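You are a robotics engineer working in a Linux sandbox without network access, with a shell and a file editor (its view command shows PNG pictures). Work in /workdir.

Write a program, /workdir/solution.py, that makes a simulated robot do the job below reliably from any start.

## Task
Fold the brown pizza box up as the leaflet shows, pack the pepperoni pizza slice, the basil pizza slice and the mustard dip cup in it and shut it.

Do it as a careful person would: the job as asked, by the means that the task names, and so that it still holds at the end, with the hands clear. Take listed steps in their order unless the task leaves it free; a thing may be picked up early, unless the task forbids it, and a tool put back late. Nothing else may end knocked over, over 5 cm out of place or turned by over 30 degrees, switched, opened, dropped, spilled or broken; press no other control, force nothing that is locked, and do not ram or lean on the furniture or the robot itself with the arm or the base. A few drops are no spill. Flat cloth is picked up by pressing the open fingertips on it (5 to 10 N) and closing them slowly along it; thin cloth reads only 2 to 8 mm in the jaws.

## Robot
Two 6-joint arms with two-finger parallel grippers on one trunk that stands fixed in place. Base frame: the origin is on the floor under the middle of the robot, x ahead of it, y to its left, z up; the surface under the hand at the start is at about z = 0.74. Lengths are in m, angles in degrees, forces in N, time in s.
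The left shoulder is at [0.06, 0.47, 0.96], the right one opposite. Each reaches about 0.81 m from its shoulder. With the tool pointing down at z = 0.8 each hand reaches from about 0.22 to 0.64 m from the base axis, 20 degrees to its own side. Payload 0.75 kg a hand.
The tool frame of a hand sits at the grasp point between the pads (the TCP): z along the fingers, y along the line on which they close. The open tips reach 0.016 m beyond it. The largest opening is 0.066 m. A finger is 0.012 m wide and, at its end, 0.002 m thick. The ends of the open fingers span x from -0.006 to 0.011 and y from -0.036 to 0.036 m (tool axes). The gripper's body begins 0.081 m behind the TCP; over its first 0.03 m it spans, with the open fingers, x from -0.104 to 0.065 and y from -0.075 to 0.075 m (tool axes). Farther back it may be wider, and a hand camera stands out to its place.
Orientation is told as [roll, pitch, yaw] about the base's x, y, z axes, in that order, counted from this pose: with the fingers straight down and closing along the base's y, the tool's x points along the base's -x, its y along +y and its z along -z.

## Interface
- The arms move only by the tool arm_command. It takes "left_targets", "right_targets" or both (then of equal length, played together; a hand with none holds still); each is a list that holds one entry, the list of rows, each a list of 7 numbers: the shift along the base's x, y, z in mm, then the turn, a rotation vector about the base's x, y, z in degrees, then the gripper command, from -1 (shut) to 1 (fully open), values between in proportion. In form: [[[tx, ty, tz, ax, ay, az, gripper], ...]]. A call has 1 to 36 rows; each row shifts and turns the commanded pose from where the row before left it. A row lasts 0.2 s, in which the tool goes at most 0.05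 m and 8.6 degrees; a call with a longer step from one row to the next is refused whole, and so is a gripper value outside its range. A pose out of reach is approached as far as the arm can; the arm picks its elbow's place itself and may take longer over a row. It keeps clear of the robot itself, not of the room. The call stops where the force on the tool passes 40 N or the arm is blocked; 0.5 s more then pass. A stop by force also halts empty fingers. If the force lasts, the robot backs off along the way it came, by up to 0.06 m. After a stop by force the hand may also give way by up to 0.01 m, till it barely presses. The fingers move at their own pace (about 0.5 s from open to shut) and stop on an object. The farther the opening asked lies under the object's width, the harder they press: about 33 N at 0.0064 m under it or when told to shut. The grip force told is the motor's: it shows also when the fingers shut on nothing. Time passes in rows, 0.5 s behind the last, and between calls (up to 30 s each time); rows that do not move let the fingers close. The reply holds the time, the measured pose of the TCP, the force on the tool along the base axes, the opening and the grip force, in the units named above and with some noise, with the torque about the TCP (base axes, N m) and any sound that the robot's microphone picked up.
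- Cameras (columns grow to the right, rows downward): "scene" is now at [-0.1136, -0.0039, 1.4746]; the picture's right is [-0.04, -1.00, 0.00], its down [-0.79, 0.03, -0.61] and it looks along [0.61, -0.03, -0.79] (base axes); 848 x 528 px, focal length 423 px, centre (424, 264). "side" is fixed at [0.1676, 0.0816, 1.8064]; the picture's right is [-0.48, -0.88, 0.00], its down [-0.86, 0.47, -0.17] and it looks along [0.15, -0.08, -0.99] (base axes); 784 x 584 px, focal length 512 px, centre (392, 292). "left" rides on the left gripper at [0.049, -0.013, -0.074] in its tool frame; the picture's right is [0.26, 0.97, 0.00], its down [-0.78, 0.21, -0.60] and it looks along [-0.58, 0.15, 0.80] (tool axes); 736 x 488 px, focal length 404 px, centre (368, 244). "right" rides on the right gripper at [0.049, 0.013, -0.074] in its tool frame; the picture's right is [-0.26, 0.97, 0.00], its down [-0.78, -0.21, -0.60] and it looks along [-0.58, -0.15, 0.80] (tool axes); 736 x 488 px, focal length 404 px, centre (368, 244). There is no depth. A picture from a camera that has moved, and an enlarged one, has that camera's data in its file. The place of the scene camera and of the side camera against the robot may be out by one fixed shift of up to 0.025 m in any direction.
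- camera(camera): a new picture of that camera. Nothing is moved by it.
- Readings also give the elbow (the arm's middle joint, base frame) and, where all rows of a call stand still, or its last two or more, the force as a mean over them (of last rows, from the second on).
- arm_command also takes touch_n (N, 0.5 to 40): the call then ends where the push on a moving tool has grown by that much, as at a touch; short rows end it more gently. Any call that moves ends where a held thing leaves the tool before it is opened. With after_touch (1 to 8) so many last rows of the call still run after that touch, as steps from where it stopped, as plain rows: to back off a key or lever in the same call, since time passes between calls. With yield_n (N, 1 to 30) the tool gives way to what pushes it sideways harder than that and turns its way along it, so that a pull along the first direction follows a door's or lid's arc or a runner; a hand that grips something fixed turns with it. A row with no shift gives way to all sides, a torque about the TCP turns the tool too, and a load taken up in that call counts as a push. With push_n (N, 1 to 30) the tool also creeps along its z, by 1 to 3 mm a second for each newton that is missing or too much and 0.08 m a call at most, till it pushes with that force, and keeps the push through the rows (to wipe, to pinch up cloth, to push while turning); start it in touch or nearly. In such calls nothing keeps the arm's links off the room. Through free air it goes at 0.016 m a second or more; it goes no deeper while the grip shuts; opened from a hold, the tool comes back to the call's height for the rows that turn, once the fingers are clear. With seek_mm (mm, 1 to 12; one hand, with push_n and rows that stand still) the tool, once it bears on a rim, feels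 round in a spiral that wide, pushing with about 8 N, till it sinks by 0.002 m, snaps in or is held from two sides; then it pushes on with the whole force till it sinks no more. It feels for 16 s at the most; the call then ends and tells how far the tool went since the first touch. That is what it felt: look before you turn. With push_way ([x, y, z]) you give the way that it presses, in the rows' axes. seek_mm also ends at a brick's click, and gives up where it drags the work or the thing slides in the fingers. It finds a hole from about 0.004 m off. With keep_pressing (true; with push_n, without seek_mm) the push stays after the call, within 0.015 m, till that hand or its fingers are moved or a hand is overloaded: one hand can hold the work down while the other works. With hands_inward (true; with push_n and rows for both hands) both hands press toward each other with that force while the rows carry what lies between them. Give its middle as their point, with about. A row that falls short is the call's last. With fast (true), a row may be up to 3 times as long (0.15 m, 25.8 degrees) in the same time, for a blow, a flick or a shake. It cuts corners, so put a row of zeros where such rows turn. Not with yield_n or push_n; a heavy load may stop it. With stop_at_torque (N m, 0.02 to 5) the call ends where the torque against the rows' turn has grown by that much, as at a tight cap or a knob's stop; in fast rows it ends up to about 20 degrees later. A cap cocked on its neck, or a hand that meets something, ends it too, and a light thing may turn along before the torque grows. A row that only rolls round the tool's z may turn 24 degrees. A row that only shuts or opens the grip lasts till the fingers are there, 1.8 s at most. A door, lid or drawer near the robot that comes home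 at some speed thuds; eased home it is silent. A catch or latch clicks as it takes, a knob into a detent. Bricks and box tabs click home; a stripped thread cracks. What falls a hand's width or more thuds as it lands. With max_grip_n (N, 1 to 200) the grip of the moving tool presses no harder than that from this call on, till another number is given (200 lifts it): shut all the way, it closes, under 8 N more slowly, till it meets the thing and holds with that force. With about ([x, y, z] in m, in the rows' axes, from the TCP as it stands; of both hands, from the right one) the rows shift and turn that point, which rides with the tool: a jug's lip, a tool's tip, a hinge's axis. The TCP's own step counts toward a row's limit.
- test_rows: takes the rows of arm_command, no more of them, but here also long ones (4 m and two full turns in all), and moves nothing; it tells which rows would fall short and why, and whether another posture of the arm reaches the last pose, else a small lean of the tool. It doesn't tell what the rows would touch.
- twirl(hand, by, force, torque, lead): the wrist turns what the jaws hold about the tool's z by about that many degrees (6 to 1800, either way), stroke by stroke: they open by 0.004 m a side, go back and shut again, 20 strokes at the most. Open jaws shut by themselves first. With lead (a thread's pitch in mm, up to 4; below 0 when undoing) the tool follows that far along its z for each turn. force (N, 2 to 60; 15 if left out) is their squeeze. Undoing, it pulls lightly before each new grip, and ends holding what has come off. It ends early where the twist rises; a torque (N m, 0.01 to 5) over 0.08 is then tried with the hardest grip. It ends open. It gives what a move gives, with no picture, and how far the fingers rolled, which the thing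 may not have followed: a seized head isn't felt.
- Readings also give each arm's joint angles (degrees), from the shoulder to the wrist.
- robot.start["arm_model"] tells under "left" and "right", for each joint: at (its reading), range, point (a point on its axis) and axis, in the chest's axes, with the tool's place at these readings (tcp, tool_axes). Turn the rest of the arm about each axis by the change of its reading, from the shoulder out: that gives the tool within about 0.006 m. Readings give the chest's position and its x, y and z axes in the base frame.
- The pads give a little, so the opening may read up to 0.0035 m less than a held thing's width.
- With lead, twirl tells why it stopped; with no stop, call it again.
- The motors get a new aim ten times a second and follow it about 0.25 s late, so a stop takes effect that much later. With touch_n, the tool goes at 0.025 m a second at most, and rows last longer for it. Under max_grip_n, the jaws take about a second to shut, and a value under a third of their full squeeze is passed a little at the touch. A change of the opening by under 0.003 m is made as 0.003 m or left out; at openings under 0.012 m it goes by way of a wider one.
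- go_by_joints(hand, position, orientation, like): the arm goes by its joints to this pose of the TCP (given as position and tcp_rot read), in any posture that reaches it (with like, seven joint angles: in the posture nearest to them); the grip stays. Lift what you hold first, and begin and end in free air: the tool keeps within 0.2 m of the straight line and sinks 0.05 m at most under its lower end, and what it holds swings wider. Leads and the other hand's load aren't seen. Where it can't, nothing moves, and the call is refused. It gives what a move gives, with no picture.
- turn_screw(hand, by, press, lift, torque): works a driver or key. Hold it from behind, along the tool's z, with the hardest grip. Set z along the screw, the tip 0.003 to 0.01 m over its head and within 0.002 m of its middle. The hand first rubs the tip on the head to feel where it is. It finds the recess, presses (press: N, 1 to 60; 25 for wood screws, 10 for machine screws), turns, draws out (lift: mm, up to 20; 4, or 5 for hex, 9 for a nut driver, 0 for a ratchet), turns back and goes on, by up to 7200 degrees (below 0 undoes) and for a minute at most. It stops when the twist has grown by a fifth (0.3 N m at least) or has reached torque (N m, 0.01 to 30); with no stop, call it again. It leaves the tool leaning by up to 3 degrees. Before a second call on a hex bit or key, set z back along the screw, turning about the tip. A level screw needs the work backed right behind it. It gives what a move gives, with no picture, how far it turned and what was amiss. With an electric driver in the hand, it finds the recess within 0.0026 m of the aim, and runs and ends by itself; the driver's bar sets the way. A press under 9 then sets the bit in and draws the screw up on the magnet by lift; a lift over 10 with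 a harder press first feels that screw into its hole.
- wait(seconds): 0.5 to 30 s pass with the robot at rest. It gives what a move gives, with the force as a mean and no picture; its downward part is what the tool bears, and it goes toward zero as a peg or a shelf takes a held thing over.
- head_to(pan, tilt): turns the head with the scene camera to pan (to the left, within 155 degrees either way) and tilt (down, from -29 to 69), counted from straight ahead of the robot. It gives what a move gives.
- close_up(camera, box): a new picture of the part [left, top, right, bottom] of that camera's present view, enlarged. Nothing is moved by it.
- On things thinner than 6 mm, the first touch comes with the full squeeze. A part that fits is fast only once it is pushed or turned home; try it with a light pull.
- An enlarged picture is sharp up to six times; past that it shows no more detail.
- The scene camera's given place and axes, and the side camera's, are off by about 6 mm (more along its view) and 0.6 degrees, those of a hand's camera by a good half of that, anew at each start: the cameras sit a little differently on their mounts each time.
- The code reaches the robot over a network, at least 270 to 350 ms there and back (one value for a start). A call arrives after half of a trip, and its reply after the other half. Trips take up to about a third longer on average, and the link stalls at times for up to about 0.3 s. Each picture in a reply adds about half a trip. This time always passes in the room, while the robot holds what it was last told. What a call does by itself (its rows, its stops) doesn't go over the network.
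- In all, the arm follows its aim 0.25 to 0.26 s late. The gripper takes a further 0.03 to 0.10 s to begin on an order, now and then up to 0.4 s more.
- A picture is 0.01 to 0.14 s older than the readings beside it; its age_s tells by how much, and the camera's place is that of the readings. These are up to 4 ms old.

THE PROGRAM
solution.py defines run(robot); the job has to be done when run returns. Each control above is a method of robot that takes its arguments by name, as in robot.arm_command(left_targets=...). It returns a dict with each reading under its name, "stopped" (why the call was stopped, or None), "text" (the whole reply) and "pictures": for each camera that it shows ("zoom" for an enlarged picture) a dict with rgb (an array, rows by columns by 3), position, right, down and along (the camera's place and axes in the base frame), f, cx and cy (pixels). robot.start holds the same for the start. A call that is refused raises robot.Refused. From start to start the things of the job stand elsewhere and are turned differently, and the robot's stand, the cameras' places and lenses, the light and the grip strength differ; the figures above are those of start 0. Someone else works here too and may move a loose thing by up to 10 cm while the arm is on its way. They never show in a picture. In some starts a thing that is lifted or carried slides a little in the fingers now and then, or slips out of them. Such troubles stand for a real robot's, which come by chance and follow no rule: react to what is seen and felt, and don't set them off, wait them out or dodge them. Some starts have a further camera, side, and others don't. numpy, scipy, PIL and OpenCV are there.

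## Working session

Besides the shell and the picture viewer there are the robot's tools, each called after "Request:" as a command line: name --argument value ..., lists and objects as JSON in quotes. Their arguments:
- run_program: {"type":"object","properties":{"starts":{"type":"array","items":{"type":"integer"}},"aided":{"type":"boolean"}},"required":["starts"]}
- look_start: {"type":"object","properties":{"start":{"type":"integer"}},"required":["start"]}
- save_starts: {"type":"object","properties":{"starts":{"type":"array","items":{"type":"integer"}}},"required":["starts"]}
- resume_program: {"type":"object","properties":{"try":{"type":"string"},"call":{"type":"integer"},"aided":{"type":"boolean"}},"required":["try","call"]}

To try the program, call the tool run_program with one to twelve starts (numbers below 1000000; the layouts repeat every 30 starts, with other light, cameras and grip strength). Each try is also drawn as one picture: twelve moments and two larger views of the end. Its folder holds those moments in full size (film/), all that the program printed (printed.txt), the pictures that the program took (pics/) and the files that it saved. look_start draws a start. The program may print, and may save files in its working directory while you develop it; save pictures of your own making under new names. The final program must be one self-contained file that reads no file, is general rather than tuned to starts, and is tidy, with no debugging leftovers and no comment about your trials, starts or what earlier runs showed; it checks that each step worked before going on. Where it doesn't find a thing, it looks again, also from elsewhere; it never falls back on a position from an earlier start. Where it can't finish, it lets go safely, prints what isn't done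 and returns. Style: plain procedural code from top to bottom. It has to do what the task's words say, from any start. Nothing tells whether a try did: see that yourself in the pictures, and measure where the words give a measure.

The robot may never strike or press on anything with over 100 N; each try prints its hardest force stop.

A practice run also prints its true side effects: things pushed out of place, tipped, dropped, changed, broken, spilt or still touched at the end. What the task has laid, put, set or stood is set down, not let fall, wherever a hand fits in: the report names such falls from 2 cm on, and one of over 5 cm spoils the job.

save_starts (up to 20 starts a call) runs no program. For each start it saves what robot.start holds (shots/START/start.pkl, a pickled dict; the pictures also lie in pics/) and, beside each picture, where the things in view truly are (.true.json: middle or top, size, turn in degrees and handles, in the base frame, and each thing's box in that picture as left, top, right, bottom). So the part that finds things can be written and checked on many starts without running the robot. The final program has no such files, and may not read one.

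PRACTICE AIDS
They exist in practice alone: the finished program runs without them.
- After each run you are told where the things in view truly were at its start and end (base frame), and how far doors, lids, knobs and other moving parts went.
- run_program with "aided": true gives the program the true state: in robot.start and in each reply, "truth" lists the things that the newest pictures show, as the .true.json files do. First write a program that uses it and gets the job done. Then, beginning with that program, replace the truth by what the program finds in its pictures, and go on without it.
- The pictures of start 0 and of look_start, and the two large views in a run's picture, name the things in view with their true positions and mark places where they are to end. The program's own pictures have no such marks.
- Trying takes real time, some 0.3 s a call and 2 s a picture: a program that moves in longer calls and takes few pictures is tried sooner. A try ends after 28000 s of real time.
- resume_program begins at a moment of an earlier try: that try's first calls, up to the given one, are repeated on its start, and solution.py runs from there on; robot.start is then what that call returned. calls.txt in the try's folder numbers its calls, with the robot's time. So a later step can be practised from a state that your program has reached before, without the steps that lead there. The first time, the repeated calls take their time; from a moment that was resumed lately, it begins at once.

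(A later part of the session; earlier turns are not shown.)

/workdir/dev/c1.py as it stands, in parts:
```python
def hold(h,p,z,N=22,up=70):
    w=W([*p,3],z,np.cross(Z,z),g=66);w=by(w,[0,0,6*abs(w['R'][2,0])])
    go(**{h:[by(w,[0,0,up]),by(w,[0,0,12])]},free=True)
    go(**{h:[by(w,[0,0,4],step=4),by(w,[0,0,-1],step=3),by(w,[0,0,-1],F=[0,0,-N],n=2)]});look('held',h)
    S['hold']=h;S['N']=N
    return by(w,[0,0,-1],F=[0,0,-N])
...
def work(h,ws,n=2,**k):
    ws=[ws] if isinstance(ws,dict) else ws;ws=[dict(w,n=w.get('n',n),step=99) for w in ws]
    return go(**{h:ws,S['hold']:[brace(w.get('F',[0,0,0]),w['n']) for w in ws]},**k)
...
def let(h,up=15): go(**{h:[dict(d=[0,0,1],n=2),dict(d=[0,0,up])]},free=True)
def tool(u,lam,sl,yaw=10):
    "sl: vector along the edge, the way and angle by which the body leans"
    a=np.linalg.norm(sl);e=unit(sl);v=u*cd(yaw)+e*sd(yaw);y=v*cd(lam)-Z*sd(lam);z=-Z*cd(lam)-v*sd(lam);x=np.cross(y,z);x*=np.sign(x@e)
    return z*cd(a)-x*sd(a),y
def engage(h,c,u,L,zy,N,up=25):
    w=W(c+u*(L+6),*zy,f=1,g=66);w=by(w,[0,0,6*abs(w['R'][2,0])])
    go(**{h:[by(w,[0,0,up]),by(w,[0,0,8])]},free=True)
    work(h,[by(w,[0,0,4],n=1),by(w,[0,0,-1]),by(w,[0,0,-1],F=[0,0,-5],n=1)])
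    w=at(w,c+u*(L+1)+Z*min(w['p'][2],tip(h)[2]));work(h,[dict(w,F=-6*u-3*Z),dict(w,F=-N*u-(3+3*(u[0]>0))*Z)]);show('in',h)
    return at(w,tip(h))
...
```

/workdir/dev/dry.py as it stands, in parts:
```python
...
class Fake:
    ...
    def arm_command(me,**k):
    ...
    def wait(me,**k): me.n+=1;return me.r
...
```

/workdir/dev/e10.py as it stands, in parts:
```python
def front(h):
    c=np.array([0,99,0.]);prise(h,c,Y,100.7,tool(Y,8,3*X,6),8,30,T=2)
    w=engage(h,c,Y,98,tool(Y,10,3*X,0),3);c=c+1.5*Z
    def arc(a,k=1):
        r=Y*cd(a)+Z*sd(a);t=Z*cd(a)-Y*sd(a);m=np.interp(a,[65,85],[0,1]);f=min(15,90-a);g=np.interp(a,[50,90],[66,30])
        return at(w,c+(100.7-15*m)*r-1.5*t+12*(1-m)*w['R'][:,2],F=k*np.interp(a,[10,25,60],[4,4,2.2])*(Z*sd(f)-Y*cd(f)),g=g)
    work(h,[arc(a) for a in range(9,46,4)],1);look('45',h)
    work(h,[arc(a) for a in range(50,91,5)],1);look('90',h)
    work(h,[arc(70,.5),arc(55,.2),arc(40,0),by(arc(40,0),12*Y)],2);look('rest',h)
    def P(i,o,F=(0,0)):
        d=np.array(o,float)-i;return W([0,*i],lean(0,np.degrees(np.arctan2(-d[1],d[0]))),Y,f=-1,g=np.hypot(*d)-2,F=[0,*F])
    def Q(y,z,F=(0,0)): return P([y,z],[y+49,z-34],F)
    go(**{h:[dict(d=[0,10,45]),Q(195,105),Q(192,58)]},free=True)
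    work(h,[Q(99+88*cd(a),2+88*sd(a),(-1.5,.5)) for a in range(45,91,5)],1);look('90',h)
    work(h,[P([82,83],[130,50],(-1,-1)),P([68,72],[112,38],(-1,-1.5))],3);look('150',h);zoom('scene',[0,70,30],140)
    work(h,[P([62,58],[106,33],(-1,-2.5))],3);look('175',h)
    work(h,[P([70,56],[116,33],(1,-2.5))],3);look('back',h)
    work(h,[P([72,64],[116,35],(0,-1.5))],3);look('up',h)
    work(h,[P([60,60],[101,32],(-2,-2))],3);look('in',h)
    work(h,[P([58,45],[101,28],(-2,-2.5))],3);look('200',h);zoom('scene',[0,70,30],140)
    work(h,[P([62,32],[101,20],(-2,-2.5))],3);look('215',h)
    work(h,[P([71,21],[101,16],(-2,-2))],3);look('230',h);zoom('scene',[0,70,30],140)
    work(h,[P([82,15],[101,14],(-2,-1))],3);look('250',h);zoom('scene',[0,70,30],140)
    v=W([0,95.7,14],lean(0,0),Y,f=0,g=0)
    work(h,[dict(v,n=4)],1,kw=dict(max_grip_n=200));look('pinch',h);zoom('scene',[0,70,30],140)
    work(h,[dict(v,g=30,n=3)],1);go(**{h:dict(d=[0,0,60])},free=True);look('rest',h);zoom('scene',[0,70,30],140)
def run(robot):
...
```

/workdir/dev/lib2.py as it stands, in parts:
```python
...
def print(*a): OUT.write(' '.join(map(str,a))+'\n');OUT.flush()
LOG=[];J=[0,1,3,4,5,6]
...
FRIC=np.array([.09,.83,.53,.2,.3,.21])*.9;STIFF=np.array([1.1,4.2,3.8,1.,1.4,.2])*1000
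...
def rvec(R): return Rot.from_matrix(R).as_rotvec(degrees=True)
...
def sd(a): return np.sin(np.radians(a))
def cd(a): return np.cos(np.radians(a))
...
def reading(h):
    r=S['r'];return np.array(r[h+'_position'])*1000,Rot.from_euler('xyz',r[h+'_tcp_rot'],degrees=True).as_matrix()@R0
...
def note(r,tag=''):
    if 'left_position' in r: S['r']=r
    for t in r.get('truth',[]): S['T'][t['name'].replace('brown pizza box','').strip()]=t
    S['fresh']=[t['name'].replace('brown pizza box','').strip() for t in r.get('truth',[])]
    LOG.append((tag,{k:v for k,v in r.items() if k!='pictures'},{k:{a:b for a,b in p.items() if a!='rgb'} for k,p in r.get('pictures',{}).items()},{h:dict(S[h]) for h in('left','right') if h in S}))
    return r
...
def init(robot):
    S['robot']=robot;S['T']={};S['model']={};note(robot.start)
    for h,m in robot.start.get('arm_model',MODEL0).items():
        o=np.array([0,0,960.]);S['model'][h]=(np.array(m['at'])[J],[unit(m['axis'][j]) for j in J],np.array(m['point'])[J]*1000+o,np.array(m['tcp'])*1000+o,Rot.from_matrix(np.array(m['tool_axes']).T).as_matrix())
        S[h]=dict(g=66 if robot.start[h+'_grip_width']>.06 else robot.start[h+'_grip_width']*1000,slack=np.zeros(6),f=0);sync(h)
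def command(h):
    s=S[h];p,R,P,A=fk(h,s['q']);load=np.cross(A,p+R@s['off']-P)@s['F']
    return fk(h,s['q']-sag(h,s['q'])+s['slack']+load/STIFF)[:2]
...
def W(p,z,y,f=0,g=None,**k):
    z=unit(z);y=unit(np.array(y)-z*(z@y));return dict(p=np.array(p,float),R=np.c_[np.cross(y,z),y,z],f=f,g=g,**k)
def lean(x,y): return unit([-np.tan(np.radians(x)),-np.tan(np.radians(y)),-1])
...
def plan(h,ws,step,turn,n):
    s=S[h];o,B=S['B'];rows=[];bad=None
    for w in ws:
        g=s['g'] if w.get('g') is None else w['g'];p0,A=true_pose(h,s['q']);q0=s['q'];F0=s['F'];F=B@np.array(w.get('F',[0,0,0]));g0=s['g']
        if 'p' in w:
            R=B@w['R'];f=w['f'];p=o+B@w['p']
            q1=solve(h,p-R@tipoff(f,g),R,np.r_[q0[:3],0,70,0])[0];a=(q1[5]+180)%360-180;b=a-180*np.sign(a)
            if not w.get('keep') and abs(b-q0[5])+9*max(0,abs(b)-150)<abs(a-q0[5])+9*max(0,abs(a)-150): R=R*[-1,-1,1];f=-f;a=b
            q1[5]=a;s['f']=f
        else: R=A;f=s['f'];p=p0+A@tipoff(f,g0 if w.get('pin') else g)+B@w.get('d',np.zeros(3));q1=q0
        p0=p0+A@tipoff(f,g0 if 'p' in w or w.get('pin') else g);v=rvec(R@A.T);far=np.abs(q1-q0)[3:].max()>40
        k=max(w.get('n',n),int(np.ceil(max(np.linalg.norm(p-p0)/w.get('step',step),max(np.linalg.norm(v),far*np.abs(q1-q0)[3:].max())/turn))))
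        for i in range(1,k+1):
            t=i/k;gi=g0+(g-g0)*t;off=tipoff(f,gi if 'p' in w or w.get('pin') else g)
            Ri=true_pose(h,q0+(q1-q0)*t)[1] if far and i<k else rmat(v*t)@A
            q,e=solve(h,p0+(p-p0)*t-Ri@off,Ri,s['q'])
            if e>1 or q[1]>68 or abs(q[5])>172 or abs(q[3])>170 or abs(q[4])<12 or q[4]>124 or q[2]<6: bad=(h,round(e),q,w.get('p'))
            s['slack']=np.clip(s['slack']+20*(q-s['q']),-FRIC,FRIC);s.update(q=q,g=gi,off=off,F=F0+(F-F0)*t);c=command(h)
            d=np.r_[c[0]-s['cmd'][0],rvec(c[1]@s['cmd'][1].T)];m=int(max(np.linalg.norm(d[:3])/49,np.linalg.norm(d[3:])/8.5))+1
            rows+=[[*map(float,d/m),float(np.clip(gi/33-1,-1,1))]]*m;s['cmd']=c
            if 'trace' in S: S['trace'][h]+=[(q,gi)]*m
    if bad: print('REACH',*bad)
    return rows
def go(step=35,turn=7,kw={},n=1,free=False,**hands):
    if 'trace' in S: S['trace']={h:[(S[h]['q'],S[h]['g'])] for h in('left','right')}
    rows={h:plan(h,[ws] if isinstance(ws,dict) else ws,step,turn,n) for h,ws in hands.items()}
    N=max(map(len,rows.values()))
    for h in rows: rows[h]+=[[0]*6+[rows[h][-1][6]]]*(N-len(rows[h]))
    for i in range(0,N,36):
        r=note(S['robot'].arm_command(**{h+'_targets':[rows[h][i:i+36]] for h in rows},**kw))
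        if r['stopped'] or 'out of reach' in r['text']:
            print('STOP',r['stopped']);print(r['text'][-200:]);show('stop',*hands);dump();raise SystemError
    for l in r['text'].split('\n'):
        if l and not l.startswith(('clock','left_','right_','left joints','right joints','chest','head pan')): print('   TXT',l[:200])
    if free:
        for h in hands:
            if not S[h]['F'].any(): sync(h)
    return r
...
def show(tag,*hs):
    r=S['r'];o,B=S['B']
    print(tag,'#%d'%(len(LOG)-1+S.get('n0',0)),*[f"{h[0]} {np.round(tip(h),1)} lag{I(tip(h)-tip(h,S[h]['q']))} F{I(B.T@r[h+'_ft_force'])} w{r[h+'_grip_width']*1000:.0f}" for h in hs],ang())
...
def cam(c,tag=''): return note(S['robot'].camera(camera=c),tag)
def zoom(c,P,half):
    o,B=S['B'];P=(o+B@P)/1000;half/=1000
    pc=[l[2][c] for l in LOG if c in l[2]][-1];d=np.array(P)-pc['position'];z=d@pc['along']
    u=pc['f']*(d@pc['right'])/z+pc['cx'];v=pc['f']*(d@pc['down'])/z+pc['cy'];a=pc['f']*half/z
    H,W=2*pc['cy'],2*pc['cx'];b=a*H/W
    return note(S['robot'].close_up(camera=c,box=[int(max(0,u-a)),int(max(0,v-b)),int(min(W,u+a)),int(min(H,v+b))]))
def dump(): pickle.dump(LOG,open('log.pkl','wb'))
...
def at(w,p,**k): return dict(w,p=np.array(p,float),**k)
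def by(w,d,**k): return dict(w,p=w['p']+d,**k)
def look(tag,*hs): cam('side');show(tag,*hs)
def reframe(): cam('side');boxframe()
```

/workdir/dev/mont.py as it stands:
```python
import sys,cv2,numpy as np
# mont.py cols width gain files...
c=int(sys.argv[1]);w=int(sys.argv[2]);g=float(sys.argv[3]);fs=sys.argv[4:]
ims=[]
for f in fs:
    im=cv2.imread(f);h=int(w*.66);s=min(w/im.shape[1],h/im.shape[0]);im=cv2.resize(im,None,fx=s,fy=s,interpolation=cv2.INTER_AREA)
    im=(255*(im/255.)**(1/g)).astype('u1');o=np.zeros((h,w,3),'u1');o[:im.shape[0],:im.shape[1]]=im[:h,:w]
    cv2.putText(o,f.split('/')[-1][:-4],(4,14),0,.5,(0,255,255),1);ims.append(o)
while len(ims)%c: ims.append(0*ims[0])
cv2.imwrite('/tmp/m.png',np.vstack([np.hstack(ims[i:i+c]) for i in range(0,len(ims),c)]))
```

View /tmp/m.png

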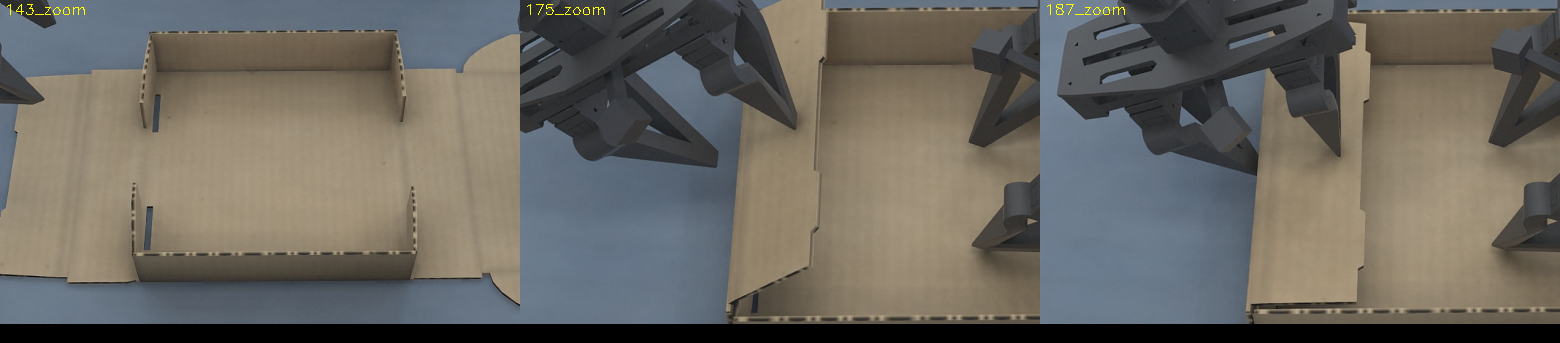

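```bash
cd /workdir; python3 - <<'E'
s=open('dev/lib2.py').read()
a=s.index("            s['slack']=np.clip(");b=s.index("    for l in r['text'].split")
s=s[:a]+'''            s['slack']=np.clip(s['slack']+20*(q-s['q']),-FRIC,FRIC);s.update(q=q,g=gi,off=off,F=F0+(F-F0)*t);rows.append((*command(h),gi))
            if 'trace' in S: S['trace'][h]+=[(q,gi)]
    if bad: print('REACH',*bad)
    return rows
def steps(a,b): return np.r_[b[0]-a[0],rvec(b[1]@a[1].T)]
def go(step=35,turn=7,kw={},n=1,free=False,**hands):
    if 'trace' in S: S['trace']={h:[(S[h]['q'],S[h]['g'])] for h in('left','right')}
    aims={h:plan(h,[ws] if isinstance(ws,dict) else ws,step,turn,n) for h,ws in hands.items()}
    N=max(map(len,aims.values()));i=0
    for h in aims: aims[h]+=[aims[h][-1]]*(N-len(aims[h]))
    while i<N:
        rows={h:[] for h in aims};idx=[]
        while i<N:
            d={h:steps(S[h]['cmd'],aims[h][i]) for h in aims};m=int(max(max(np.linalg.norm(v[:3])/49,np.linalg.norm(v[3:])/8.5) for v in d.values()))+1
            if len(idx)+m>36: break
            for h in aims: rows[h]+=[[*map(float,d[h]/m),float(np.clip(aims[h][i][2]/33-1,-1,1))]]*m;S[h]['cmd']=aims[h][i][:2]
            idx+=[i]*m;i+=1
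        r=note(S['robot'].arm_command(**{h+'_targets':[rows[h]] for h in rows},**kw))
        if r['stopped'] and 'left the tool' in r['stopped']:
            print('  (',r['stopped'][:60]);i=idx[int(r['stopped'].split('row ')[1].split()[0].strip(':'))-1]
            for h in aims: S[h]['cmd']=reading(h)
        elif r['stopped'] or 'out of reach' in r['text']:
            print('STOP',r['stopped']);print(r['text'][-200:]);show('stop',*hands);dump();raise SystemError
'''+s[b:]
open('dev/lib2.py','w').write(s)
s=open('/workdir/dev/e10.py').read()
a=s.index("    work(h,[P([70,56]");b=s.index("    v=W([0,95.7,14]")
s=s[:a]+'''    work(h,[P([57,45],[102,28],(-2,-4))],3);look('200',h)
    work(h,[P([60,32],[101,20],(-1,-6))],3);look('215',h)
    work(h,[P([70,21],[101,16],(-1,-7))],3);look('230',h);zoom('scene',[0,70,30],140)
    work(h,[P([82,15],[101,14],(-1,-5))],3);look('250',h);zoom('scene',[0,70,30],140)
'''+s[b:]
open('/workdir/dev/e10.py','w').write(s)
E
cat dev/lib2.py dev/c1.py dev/e10.py > solution.py; python3 dev/dry.py 0 370 -14
```

```text
left [ 24.    6.2  76.6  -2.7  35.6 -29.4] [ 51.5  44.7 116.1  55.5  88.7  44.3]
right [46.8 24.6 77.5 -0.  26.8 61.5] [ 61.8  39.5  98.   43.8  78.9 120.3]
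49 calls 252 rows
```

Request:
resume_program --try "040_start0" --call 116 --aided true

```text
start 0: the program ran to its end; ended at 285 s after 50 calls; force stops 0; side effects: none; picture: runs/042_start0/film.png
truly, at the start (base frame, m): brown pizza box middle [0.387, 0.065, 0.741], turned 176.0 degrees; pepperoni pizza slice middle [0.351, 0.388, 0.75], turned -86.0 degrees; brown pizza box inside top [0.386, 0.063, 0.743], turned 176.0 degrees; basil pizza slice middle [0.444, 0.413, 0.75], turned 85.0 degrees; mustard dip cup middle [0.506, -0.392, 0.754], turned 157.0 degrees; brown pizza box right back ear middle [0.259, -0.049, 0.741], turned to 0.0 degrees (shut 90.0, open 0.0); brown pizza box back wall middle [0.377, -0.058, 0.741], turned to -0.0 degrees (shut 90.0, open 0.0); brown pizza box right lid wing middle [0.26, -0.171, 0.741], turned to 0.0 degrees (shut 90.0, open 0.0); brown pizza box right side middle [0.269, 0.074, 0.741], turned to 0.0 degrees (shut 90.0, open 0.0); brown pizza box lid middle [0.368, -0.176, 0.741], turned to 0.0 degrees (shut 90.0, open 0.0); brown pizza box left back ear middle [0.495, -0.067, 0.741], turned to 0.0 degrees (shut 90.0, open 0.0); brown pizza box inner wall middle [0.4, 0.242, 0.741], turned to 0.0 degrees (shut 90.0, open 0.0); brown pizza box wall top middle [0.398, 0.215, 0.741], turned to -0.0 degrees (shut 90.0, open 0.0); brown pizza box front wall middle [0.396, 0.188, 0.741], turned to -0.0 degrees (shut 90.0, open 0.0); brown pizza box left lid wing middle [0.476, -0.188, 0.741], turned to 0.0 degrees (shut 90.0, open 0.0); brown pizza box lid flap middle [0.359, -0.289, 0.741], turned to 0.0 degrees (shut 90.0, open 0.0)
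truly, at the end (base frame, m): brown pizza box middle [0.37, -0.014, 0.742], turned 178.0 degrees; pepperoni pizza slice middle [0.351, 0.388, 0.75], turned -86.0 degrees; brown pizza box inside top [0.37, -0.016, 0.743], turned 178.0 degrees; basil pizza slice middle [0.444, 0.413, 0.75], turned 85.0 degrees; mustard dip cup middle [0.506, -0.392, 0.754], turned 157.0 degrees; brown pizza box inner wall middle [0.374, 0.094, 0.8], turned to 33.5 degrees (shut 90.0, open 0.0); brown pizza box wall top middle [0.375, 0.113, 0.783], turned to 56.4 degrees (shut 90.0, open 0.0); brown pizza box front wall middle [0.375, 0.1, 0.761], turned to 52.0 degrees (shut 90.0, open 0.0); brown pizza box left front ear middle [0.439, 0.081, 0.766], turned to 86.6 degrees (shut 90.0, open 0.0); brown pizza box right front ear middle [0.307, 0.086, 0.768], turned to 86.5 degrees (shut 90.0, open 0.0); brown pizza box left back ear middle [0.434, -0.114, 0.766], turned to 86.3 degrees (shut 90.0, open 0.0); brown pizza box right back ear middle [0.297, -0.108, 0.768], turned to 86.5 degrees (shut 90.0, open 0.0); brown pizza box left side middle [0.464, -0.018, 0.766], turned to 89.0 degrees (shut 90.0, open 0.0); brown pizza box right side middle [0.274, -0.01, 0.766], turned to 84.3 degrees (shut 90.0, open 0.0); brown pizza box back wall middle [0.365, -0.137, 0.741], turned to -0.0 degrees (shut 90.0, open 0.0); brown pizza box lid middle [0.361, -0.255, 0.741], turned to 0.0 degrees (shut 90.0, open 0.0)
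truly, parts that move: brown pizza box right back ear turns from 90 (shut) to 0 (open) degrees: 0 at the start, 0 to 86.6 on the way, 86.5 at the end; brown pizza box back wall turns from 90 (shut) to 0 (open) degrees: -0 at the start, -0 to 0.9 on the way, -0 at the end; brown pizza box right lid wing turns from 90 (shut) to 0 (open) degrees: 0 at the start, 0 to 0 on the way, 0 at the end; brown pizza box right side turns from 90 (shut) to 0 (open) degrees: 0 at the start, 0 to 90.5 on the way, 84.3 at the end; brown pizza box lid turns from 90 (shut) to 0 (open) degrees: 0 at the start, 0 to 0 on the way, 0 at the end; brown pizza box left back ear turns from 90 (shut) to 0 (open) degrees: 0 at the start, 0 to 86.3 on the way, 86.3 at the end; brown pizza box inner wall turns from 90 (shut) to 0 (open) degrees: 0 at the start, -1.3 to 62.8 on the way, 33.5 at the end; brown pizza box wall top turns from 90 (shut) to 0 (open) degrees: -0 at the start, -0 to 98.2 on the way, 56.4 at the end
```

```bash
cd /workdir; ./o | tail -n +8; d=$(ls -d runs/*/ | tail -1); python3 dev/mont.py 2 640 1.4 $(ls $d/pics/*zoom.png | tail -4)
```

```text
rest #139 l [ -1.1 184.7  52.1] lag(-0 -1 -1) F(4 -4 -1) w64 fw=32 iw=1 lfe=86 wt=20 box(0 0 1) 0 t0
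90 #142 l [ 1.2 98.1 91.8] lag(1 -1 2) F(-2 4 1) w57 fw=77 iw=4 lfe=88 ls=87 rfe=87 wt=28 box(0 0 1) 0 t0
150 #144 l [ 2.2 67.6 75.3] lag(2 -0 3) F(-3 4 4) w54 fw=91 iw=11 lfe=90 rfe=94 wt=44 box(0 0 1) 0 t0
175 #147 l [ 2.3 61.3 61.1] lag(2 -1 3) F(-2 3 6) w48 iw=12 ls=88 rfe=97 rs=85 wt=65 box(0 0 1) 0 t0
200 #149 l [ 2.3 58.  45.8] lag(2 1 1) F(-1 4 5) w45 ls=89 rs=89 wt=87 box(0 0 1) 0 t0
215 #151 l [ 2.  60.5 32.7] lag(2 1 1) F(-1 2 7) w41 fw=90 iw=21 ls=90 rfe=93 rs=90 wt=98 box(0 0 1) 0 t0
  ( stopped in row 3 (left hand): the held thing left the tool; 
230 #154 l [ 2.  72.1 20.7] lag(2 1 -0) F(-0 3 2) w28 iw=49 rfe=91 box(0 0 1) 0 t0
250 #157 l [ 2.1 78.  19.5] lag(2 -2 4) F(-2 4 0) w21 iw=60 rbe=86 rfe=90 wt=97 box(1 0 1) 0 t0
pinch #160 l [ 2.5 90.4 21.6] lag(2 -5 8) F(-3 3 -1) w20 bw=1 fw=89 iw=62 box(1 0 3) 0 t1
rest #164 l [ 3.6 90.7 82.1] lag(0 0 0) F(-0 -0 -2) w30 bw=0 fw=52 iw=34 lfe=87 ls=89 rfe=86 rs=84 wt=56 box(1 1 1) 0 t0
=== front 166
```

View /tmp/m.png

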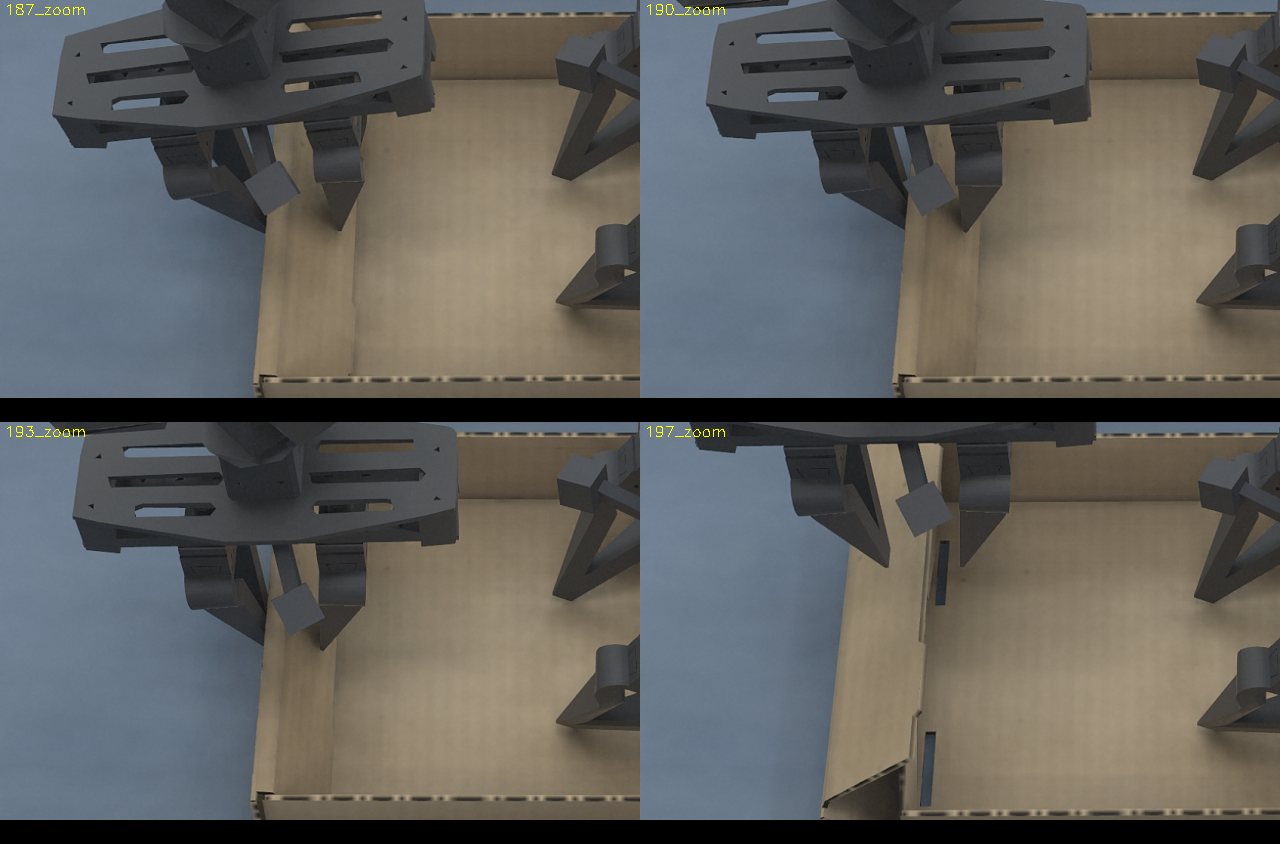

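```bash
cd /workdir; python3 - <<'E'
import pickle
L=pickle.load(open('runs/042_start0/log.pkl','rb'))
for i,l in enumerate(L):
    r=l[1]
    if i>30 and 'left_grip_force' in r: print(i+116,r['clock'],r['left_grip_width'],r['left_grip_force'],r['left_torque'],r.get('stopped'))
print(L[43][1]['text'])
E
python3 - <<'E'
s=open('/workdir/dev/e10.py').read()
a=s.index("    work(h,[P([60,32]");b=s.index("    work(h,[dict(v,g=30")
s=s[:a]+'''    work(h,[P([57,29],[101,20],(-1,-6))],3);look('215',h)
    work(h,[P([65,16],[101,14],(-1,-7))],3);look('230',h)
    work(h,[P([75,8],[101,8],(-1,-6))],3);look('250',h);zoom('scene',[0,70,30],140)
    v=W([0,90,8],lean(0,0),Y,f=0,g=0,F=[0,0,-4])
    work(h,[dict(v,n=2)],1,kw=dict(max_grip_n=200));look('pinch',h);print(S['r']['left_grip_force'])
    work(h,[by(v,[0,5,0],n=4)],1);look('pinch',h);print(S['r']['left_grip_force']);zoom('scene',[0,70,30],140)
    for a in (8,16,0,-8,0):
        v=W([0,95,9],lean(0,a),Y,f=0,g=0,F=[0,0,-3]);work(h,v,3);look('rock %d'%a,h)
'''+s[b:]
open('/workdir/dev/e10.py','w').write(s)
E
cat dev/lib2.py dev/c1.py dev/e10.py > solution.py; python3 dev/dry.py 0 370 -14
```

```text
148 269.0 0.0453 0.0 [-0.18, -0.08, 0.06] None
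150 270.8 0.041 0.9 [-0.14, 0.03, 0.04] None
152 273.1 0.0281 2.7 [-0.01, 0.06, 0.0] stopped in row 3 (left hand): the held thing left the tool; the commanded pose is now the measured one
153 274.1 0.0281 2.8 [-0.1, -0.08, 0.0] None
156 276.5 0.021 20.4 [-0.36, 0.04, 0.02] None
159 279.0 0.0199 30.0 [-0.59, 0.06, 0.0] None
162 281.4 0.0301 0.9 [-0.11, -0.08, 0.01] None
163 282.6 0.0297 0.0 [-0.11, -0.05, 0.0] None
166 285.3 0.0297 0.0 [-0.08, -0.09, 0.02] None
clock: 279.0
left_position: [0.3785, 0.0749, 0.7764]
left_tcp_rot: [0.3, -2.6, -6.5]
left_ft_force: [-2.5, 2.7, -1.0]
left_torque: [-0.59, 0.06, 0.0]
left_grip_width: 0.0199
left_grip_force: 30.0
left_joint angles: [51.9, 43.3, 0.0, 79.2, -2.4, 56.0, 46.7]
left_elbow: [0.214, 0.2739, 1.137]
right_position: [0.37, -0.0518, 0.7578]
right_tcp_rot: [-1.3, 29.1, -93.5]
right_ft_force: [2.4, -1.0, 11.7]
right_torque: [0.03, 0.23, 0.16]
right_grip_width: 0.066
right_grip_force: 0.1
right_joint angles: [46.1, 40.2, 0.0, 96.5, 44.4, 28.3, 102.3]
right_elbow: [0.2261, -0.2981, 1.1509]
left joints allow a turn about the tool's z of: [220.0, -120.0]
right joints allow a turn about the tool's z of: [70.0, -280.0]
chest position: [-0.0002, -0.0, 0.96]
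chest axes: [[1.0, 0.0, 0.0001], [0.0, 1.0, 0.0], [-0.0001, 0.0, 1.0]]
head pan, tilt: [-2.4, 52.4]
left [ 24.    6.2  70.1  -8.5  35.6 -29.4] [ 53.8  49.5 116.1  55.5  88.7  49.1]
right [46.8 24.6 77.5 -0.  26.8 61.5] [ 61.8  39.5  98.   43.8  78.9 120.3]
60 calls 286 rows
```

Request:
resume_program --try "040_start0" --call 116 --aided true

```text
start 0: the program ran to its end; ended at 296 s after 60 calls; force stops 0; side effects: none; picture: runs/043_start0/film.png
truly, at the start (base frame, m): brown pizza box middle [0.387, 0.065, 0.741], turned 176.0 degrees; pepperoni pizza slice middle [0.351, 0.388, 0.75], turned -86.0 degrees; brown pizza box inside top [0.386, 0.063, 0.743], turned 176.0 degrees; basil pizza slice middle [0.444, 0.413, 0.75], turned 85.0 degrees; mustard dip cup middle [0.506, -0.392, 0.754], turned 157.0 degrees; brown pizza box right back ear middle [0.259, -0.049, 0.741], turned to 0.0 degrees (shut 90.0, open 0.0); brown pizza box back wall middle [0.377, -0.058, 0.741], turned to -0.0 degrees (shut 90.0, open 0.0); brown pizza box right lid wing middle [0.26, -0.171, 0.741], turned to 0.0 degrees (shut 90.0, open 0.0); brown pizza box right side middle [0.269, 0.074, 0.741], turned to 0.0 degrees (shut 90.0, open 0.0); brown pizza box lid middle [0.368, -0.176, 0.741], turned to 0.0 degrees (shut 90.0, open 0.0); brown pizza box left back ear middle [0.495, -0.067, 0.741], turned to 0.0 degrees (shut 90.0, open 0.0); brown pizza box inner wall middle [0.4, 0.242, 0.741], turned to 0.0 degrees (shut 90.0, open 0.0); brown pizza box wall top middle [0.398, 0.215, 0.741], turned to -0.0 degrees (shut 90.0, open 0.0); brown pizza box front wall middle [0.396, 0.188, 0.741], turned to -0.0 degrees (shut 90.0, open 0.0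); brown pizza box left lid wing middle [0.476, -0.188, 0.741], turned to 0.0 degrees (shut 90.0, open 0.0); brown pizza box lid flap middle [0.359, -0.289, 0.741], turned to 0.0 degrees (shut 90.0, open 0.0)
truly, at the end (base frame, m): brown pizza box middle [0.37, -0.013, 0.741], turned 178.0 degrees; pepperoni pizza slice middle [0.351, 0.388, 0.75], turned -86.0 degrees; brown pizza box inside top [0.369, -0.015, 0.743], turned 178.0 degrees; basil pizza slice middle [0.444, 0.413, 0.75], turned 85.0 degrees; mustard dip cup middle [0.506, -0.392, 0.754], turned 157.0 degrees; brown pizza box wall top middle [0.373, 0.083, 0.79], turned to 80.0 degrees (shut 90.0, open 0.0); brown pizza box inner wall middle [0.373, 0.079, 0.767], turned to 99.1 degrees (shut 90.0, open 0.0); brown pizza box front wall middle [0.373, 0.086, 0.766], turned to 89.5 degrees (shut 90.0, open 0.0); brown pizza box left front ear middle [0.438, 0.081, 0.766], turned to 89.6 degrees (shut 90.0, open 0.0); brown pizza box right front ear middle [0.308, 0.085, 0.766], turned to 89.6 degrees (shut 90.0, open 0.0); brown pizza box right back ear middle [0.299, -0.108, 0.766], turned to 86.5 degrees (shut 90.0, open 0.0); brown pizza box left back ear middle [0.433, -0.113, 0.766], turned to 86.3 degrees (shut 90.0, open 0.0); brown pizza box left side middle [0.464, -0.016, 0.766], turned to 89.8 degrees (shut 90.0, open 0.0); brown pizza box right side middle [0.275, -0.01, 0.766], turned to 88.8 degrees (shut 90.0, open 0.0); brown pizza box back wall middle [0.365, -0.136, 0.741], turned to 0.0 degrees (shut 90.0, open 0.0); brown pizza box lid middle [0.361, -0.254, 0.741], turned to -0.0 degrees (shut 90.0, open 0.0)
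truly, parts that move: brown pizza box right back ear turns from 90 (shut) to 0 (open) degrees: 0 at the start, 0 to 86.6 on the way, 86.5 at the end; brown pizza box back wall turns from 90 (shut) to 0 (open) degrees: -0 at the start, -0 to -0 on the way, 0 at the end; brown pizza box right lid wing turns from 90 (shut) to 0 (open) degrees: 0 at the start, 0 to 0 on the way, 0 at the end; brown pizza box right side turns from 90 (shut) to 0 (open) degrees: 0 at the start, 0 to 90.5 on the way, 88.8 at the end; brown pizza box lid turns from 90 (shut) to 0 (open) degrees: 0 at the start, 0 to 0 on the way, -0 at the end; brown pizza box left back ear turns from 90 (shut) to 0 (open) degrees: 0 at the start, 0 to 86.3 on the way, 86.3 at the end; brown pizza box inner wall turns from 90 (shut) to 0 (open) degrees: 0 at the start, -1.5 to 109.8 on the way, 99.1 at the end; brown pizza box wall top turns from 90 (shut) to 0 (open) degrees: -0 at the start, -0 to 98.2 on the way, 80 at the end
```

```bash
cd /workdir; ./o | tail -n +10; d=$(ls -d runs/*/ | tail -1); python3 dev/mont.py 3 520 1.4 $(ls $d/pics/*zoom.png | tail -3)
```

```text
150 #144 l [ 2.  67.1 75.2] lag(2 -1 3) F(-3 4 5) w54 fw=91 iw=10 lfe=90 rfe=94 wt=44 box(1 0 1) 0 t0
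175 #147 l [ 2.3 60.8 61.4] lag(2 -1 3) F(-3 2 5) w48 fw=90 iw=12 ls=88 rbe=86 rfe=97 rs=85 wt=65 box(1 0 1) 0 t0
200 #149 l [ 2.2 57.4 45.8] lag(2 -0 1) F(-2 4 5) w45 fw=91 ls=89 rs=89 wt=87 box(1 0 1) 0 t0
215 #151 l [ 1.6 57.9 28.4] lag(2 1 -1) F(-2 4 6) w42 fw=90 iw=24 ls=90 rfe=92 rs=90 wt=98 box(1 0 1) 0 t0
230 #153 l [ 1.1 66.3 14.6] lag(1 1 -1) F(-1 4 7) w33 iw=47 rfe=91 box(1 0 1) 0 t0
250 #155 l [ 1.2 73.8 10.8] lag(1 -1 3) F(-4 6 12) w25 iw=59 rfe=90 box(1 0 1) 0 t0
pinch #158 l [ 1.2 89.3 11. ] lag(1 -1 3) F(1 -2 6) w22 fw=89 iw=72 rs=89 wt=90 box(1 0 1) 0 t0
28.3
pinch #160 l [ 1.2 96.  11. ] lag(1 1 3) F(2 -3 4) w8 fw=90 iw=109 rs=88 wt=71 box(1 0 1) 0 t0
26.9
rock 8 #163 l [ 1.1 95.4 10.5] lag(1 0 1) F(7 -7 2) w10 iw=110 wt=70 box(1 0 1) 0 t0
rock 16 #165 l [ 0.9 93.2 10.4] lag(1 -2 1) F(7 -8 -2) w15 fw=89 iw=106 wt=66 box(-0 1 1) 0 t0
rock 0 #167 l [-0.1 97.   8.9] lag(-0 2 -0) F(-4 6 3) w8 fw=90 wt=74 box(-0 1 1) 0 t0
   TXT heard: click, click
rock -8 #169 l [ 0.1 97.9  8.5] lag(0 3 -1) F(-6 9 4) w10 iw=100 rs=89 wt=80 box(-0 1 1) 0 t0
rock 0 #171 l [ 0.4 97.2  7.9] lag(0 2 -1) F(5 -3 1) w8  box(-0 1 1) 0 t0
rest #174 l [ 1.3 93.4 68.5] lag(0 0 0) F(-0 -0 -1) w30 iw=99 box(-0 1 1) 0 t0
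=== front 176
```

View /tmp/m.png

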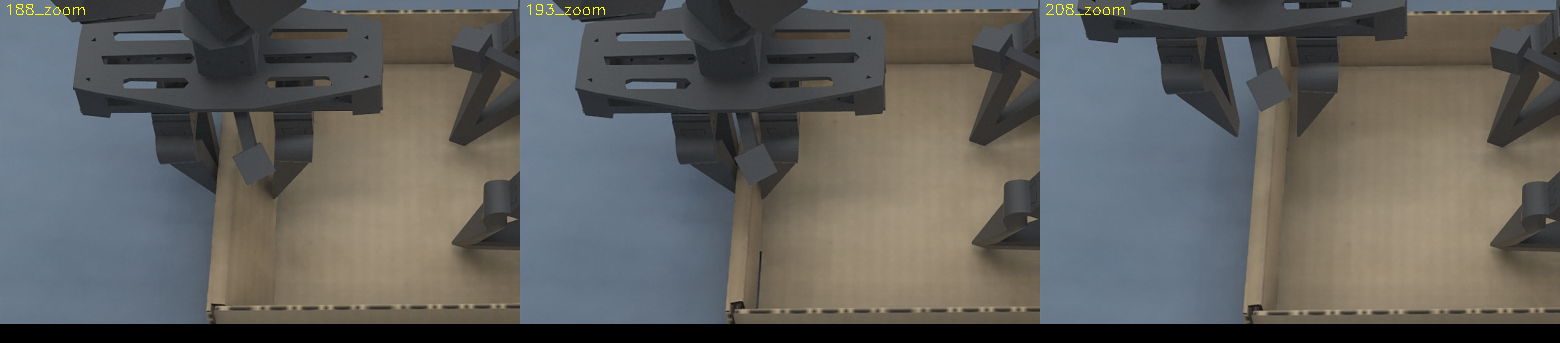

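```bash
cd /workdir; cat > dev/e12.py <<'E'
def seat(h):
    w=W([0,96,51],lean(0,0),X,f=0,g=66)
    go(**{h:[by(w,[0,0,30]),by(w,[0,0,8])]},free=True)
    go(**{h:[by(w,[0,0,2],n=2),dict(w,F=[0,0,-15],n=3)]});look('seat',h)
    go(**{h:[dict(w,n=2),by(w,[0,0,40])]},free=True);look('seated',h)
def back(h):
    c=np.array([0,-99,0.]);u=-Y;L=275.5
    for k in range(4):
        w=engage(h,c,u,L,tool(u,8,3*X,6),5,70 if k==0 else 25);c1=w['p']-u*L
        def arc(a,N): r=u*cd(a)+Z*sd(a);t=Z*cd(a)-u*sd(a);return at(w,c1+L*r,F=-N*r+min(a/13,1)*1*t)
        work(h,[arc(a,5) for a in [0,.3,.7,1.5,2.5]+list(range(4,27,2))],1);look('prised',h)
        work(h,[dict(arc(26,0),F=[0,0,0])]+[by(arc(a,0),u*(26-a)*.7,F=[0,0,0]) for a in (22,18,14,10)],2);look('free',h)
        if S['T']['back wall']['now']>1.5: break
    w=W(c+u*(L+12)+Z*2,*tool(u,20,3*X,0),f=1,g=66);go(**{h:[dict(d=u*25),w]},free=True)
    def arc(a):
        r=u*cd(a)+Z*sd(a);t=Z*cd(a)-u*sd(a);m=np.interp(a,[45,75],[0,1])
        return at(w,c+1.5*Z+(L-18*m)*r-1.5*t+14*(1-m)*w['R'][:,2],F=1*t-2*(1-m)*u)
    work(h,[arc(a) for a in range(4,46,3)],1);look('45',h)
    work(h,[arc(a) for a in range(48,97,3)],1);look('96',h)
    note(S['robot'].wait(seconds=10));look('held',h)
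    work(h,[arc(a) for a in range(92,55,-4)],1);work(h,[dict(by(arc(52),u*25),F=[0,0,0])],3);look('rest',h)
    go(**{h:dict(d=[0,0,50])},free=True)
def run(robot):
    S['n0']=176
    init(robot);cam('scene');reframe()
    seat('left')
    go(right=dict(d=[0,-150,40]))
    hold('left',[0,25],lean(0,29),10,90);reframe()
    back('right')
    let('left',90);look('end');cam('scene');zoom('scene',[0,-80,80],250);print('=== back',len(LOG)-1+S['n0'])
    dump()
E
cat dev/lib2.py dev/c1.py dev/e12.py > solution.py; python3 dev/dry.py 0 370 -14
```

```text
left [ 34.    6.2  75.7  -2.8  34.1 -77. ] [51.9 44.9 87.8 35.2 88.7 33.8]
right [  5.6  -5.4  69.   -0.   32.3 -23. ] [ 61.8  24.6 133.3  39.1  78.9  61.5]
55 calls 437 rows
```

Request:
resume_program --try "043_start0" --call 176 --aided true

```text
start 0: the program ran to its end; ended at 396 s after 55 calls; force stops 0; side effects: none; picture: runs/044_start0/film.png
truly, at the start (base frame, m): brown pizza box middle [0.387, 0.065, 0.741], turned 176.0 degrees; pepperoni pizza slice middle [0.351, 0.388, 0.75], turned -86.0 degrees; brown pizza box inside top [0.386, 0.063, 0.743], turned 176.0 degrees; basil pizza slice middle [0.444, 0.413, 0.75], turned 85.0 degrees; mustard dip cup middle [0.506, -0.392, 0.754], turned 157.0 degrees; brown pizza box right back ear middle [0.259, -0.049, 0.741], turned to 0.0 degrees (shut 90.0, open 0.0); brown pizza box back wall middle [0.377, -0.058, 0.741], turned to -0.0 degrees (shut 90.0, open 0.0); brown pizza box right lid wing middle [0.26, -0.171, 0.741], turned to 0.0 degrees (shut 90.0, open 0.0); brown pizza box right side middle [0.269, 0.074, 0.741], turned to 0.0 degrees (shut 90.0, open 0.0); brown pizza box lid middle [0.368, -0.176, 0.741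], turned to 0.0 degrees (shut 90.0, open 0.0); brown pizza box left back ear middle [0.495, -0.067, 0.741], turned to 0.0 degrees (shut 90.0, open 0.0); brown pizza box inner wall middle [0.4, 0.242, 0.741], turned to 0.0 degrees (shut 90.0, open 0.0); brown pizza box wall top middle [0.398, 0.215, 0.741], turned to -0.0 degrees (shut 90.0, open 0.0); brown pizza box front wall middle [0.396, 0.188, 0.741], turned to -0.0 degrees (shut 90.0, open 0.0); brown pizza box left lid wing middle [0.476, -0.188, 0.741], turned to 0.0 degrees (shut 90.0, open 0.0); brown pizza box lid flap middle [0.359, -0.289, 0.741], turned to 0.0 degrees (shut 90.0, open 0.0)
truly, at the end (base frame, m): brown pizza box middle [0.372, -0.014, 0.741], turned 179.0 degrees; pepperoni pizza slice middle [0.351, 0.388, 0.75], turned -86.0 degrees; brown pizza box inside top [0.372, -0.015, 0.743], turned 179.0 degrees; basil pizza slice middle [0.444, 0.413, 0.75], turned 85.0 degrees; mustard dip cup middle [0.506, -0.392, 0.754], turned 157.0 degrees; brown pizza box wall top middle [0.374, 0.082, 0.79], turned to 89.0 degrees (shut 90.0, open 0.0); brown pizza box inner wall middle [0.374, 0.078, 0.766], turned to 90.2 degrees (shut 90.0, open 0.0); brown pizza box front wall middle [0.374, 0.086, 0.766], turned to 89.4 degrees (shut 90.0, open 0.0); brown pizza box left front ear middle [0.439, 0.081, 0.766], turned to 89.6 degrees (shut 90.0, open 0.0); brown pizza box right front ear middle [0.309, 0.084, 0.766], turned to 89.6 degrees (shut 90.0, open 0.0); brown pizza box lid flap middle [0.365, -0.31, 0.903], turned to 1.4 degrees (shut 90.0, open 0.0); brown pizza box left side middle [0.466, -0.016, 0.766], turned to 89.8 degrees (shut 90.0, open 0.0); brown pizza box right side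 middle [0.277, -0.012, 0.766], turned to 89.2 degrees (shut 90.0, open 0.0); brown pizza box left back ear middle [0.436, -0.113, 0.766], turned to 86.3 degrees (shut 90.0, open 0.0); brown pizza box right back ear middle [0.302, -0.109, 0.766], turned to 86.6 degrees (shut 90.0, open 0.0); brown pizza box back wall middle [0.369, -0.134, 0.754], turned to 31.1 degrees (shut 90.0, open 0.0)
truly, parts that move: brown pizza box right back ear turns from 90 (shut) to 0 (open) degrees: 0 at the start, 0 to 88.5 on the way, 86.6 at the end; brown pizza box back wall turns from 90 (shut) to 0 (open) degrees: -0 at the start, -0 to 75.9 on the way, 31.1 at the end; brown pizza box right lid wing turns from 90 (shut) to 0 (open) degrees: 0 at the start, 0 to 0 on the way, 0 at the end; brown pizza box right side turns from 90 (shut) to 0 (open) degrees: 0 at the start, 0 to 90.5 on the way, 89.2 at the end; brown pizza box lid turns from 90 (shut) to 0 (open) degrees: 0 at the start, 0 to 24.8 on the way, 12.1 at the end; brown pizza box left back ear turns from 90 (shut) to 0 (open) degrees: 0 at the start, 0 to 88.7 on the way, 86.3 at the end; brown pizza box inner wall turns from 90 (shut) to 0 (open) degrees: 0 at the start, -1.5 to 109.8 on the way, 90.2 at the end; brown pizza box wall top turns from 90 (shut) to 0 (open) degrees: -0 at the start, -0 to 98.2 on the way, 89 at the end
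```

```bash
cd /workdir; ./o; d=$(ls -d runs/*/ | tail -1); python3 dev/mont.py 2 760 1.4 $(ls $d/pics/*scene.png | tail -1) $(ls $d/pics/*zoom.png | tail -1)
```

```text
seat #181 l [-0.1 94.9 51. ] lag(-0 -1 0) F(1 -2 25) w66 fw=90 iw=90 lbe?=86 lfe=90 ls=90 rbe=86 rfe=90 rs=89 wt=89 box(0 0 2) -0 t0
seated #183 l [-0.7 95.7 89. ] lag(0 0 0) F(1 -1 -2) w66 fw=89 box(-1 -0 2) -0 t0
held #187 l [ 2.2 23.9  6.1] lag(2 -1 1) F(-2 2 15) w66  box(0 0 1) -0 t0
in #191 r [   0.8 -378.9   -0.9] lag(1 -3 0) F(-5 -9 11) w66  box(0 -1 1) -0 t0
prised #193 r [   1.2 -348.6  120.1] lag(0 2 0) F(-1 -5 -2) w66 l=17 lf=2 box(0 -1 1) -0 t0
free #195 r [   1.4 -385.    46.2] lag(1 1 -1) F(1 0 1) w66 l=1 lf=1 box(0 -1 1) -0 t0
in #198 r [   3.  -377.8   -0.8] lag(3 -2 0) F(-3 -9 7) w66  box(0 -1 1) -0 t0
prised #200 r [   3.9 -346.8  120.5] lag(1 3 1) F(1 -4 -2) w66 l=18 lf=2 box(1 -2 1) -0 t0
free #202 r [   3.9 -384.2   46.1] lag(1 1 -1) F(1 1 2) w66 l=3 lf=1 box(1 -2 1) -0 t0
in #205 r [  -1.8 -380.    -0.9] lag(-2 -5 0) F(-8 -11 14) w66 l=2 box(1 -2 1) -0 t0
prised #207 r [  -2.4 -344.3  119.7] lag(-1 8 -0) F(1 -1 -3) w66 l=17 lf=2 box(1 -2 1) -0 t0
free #209 r [  -1.8 -385.6   46.7] lag(-0 1 -0) F(1 0 2) w66 l=3 lf=1 box(1 -2 1) -0 t0
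in #212 r [   1.7 -376.5   -0.5] lag(2 -1 0) F(-3 -8 3) w66 l=2 box(1 -2 1) -0 t0
prised #214 r [   2.2 -341.3  120.5] lag(0 7 0) F(1 -1 -3) w66 l=19 lf=2 box(1 -2 1) 1 t0
free #216 r [   1.9 -382.7   46.3] lag(0 1 -1) F(1 1 1) w66 l=3 lf=1 box(1 -2 1) 1 t0
45 #219 r [  -0.2 -290.8  176.1] lag(0 6 1) F(0 0 -4) w66 l=25 lf=2 box(2 -1 1) 1 t0
96 #221 r [  0.  -72.2 256.7] lag(0 1 -1) F(-3 -4 -2) w66 bw=74 lbe=88 rbe=88 box(2 -1 1) 1 t0
held #223 r [ -0.1 -70.8 257.1] lag(-0 3 -1) F(-2 -2 -1) w66 bw=76 lbe=89 box(2 -1 1) 1 t0
rest #226 r [   0.4 -286.2  203.6] lag(1 2 -1) F(4 1 1) w66 lbe=86 l=12 rbe=87 box(2 -1 1) 1 t0
end #229 bw=31 lf=1 box(2 -1 1) 1 t0
=== back 231
```

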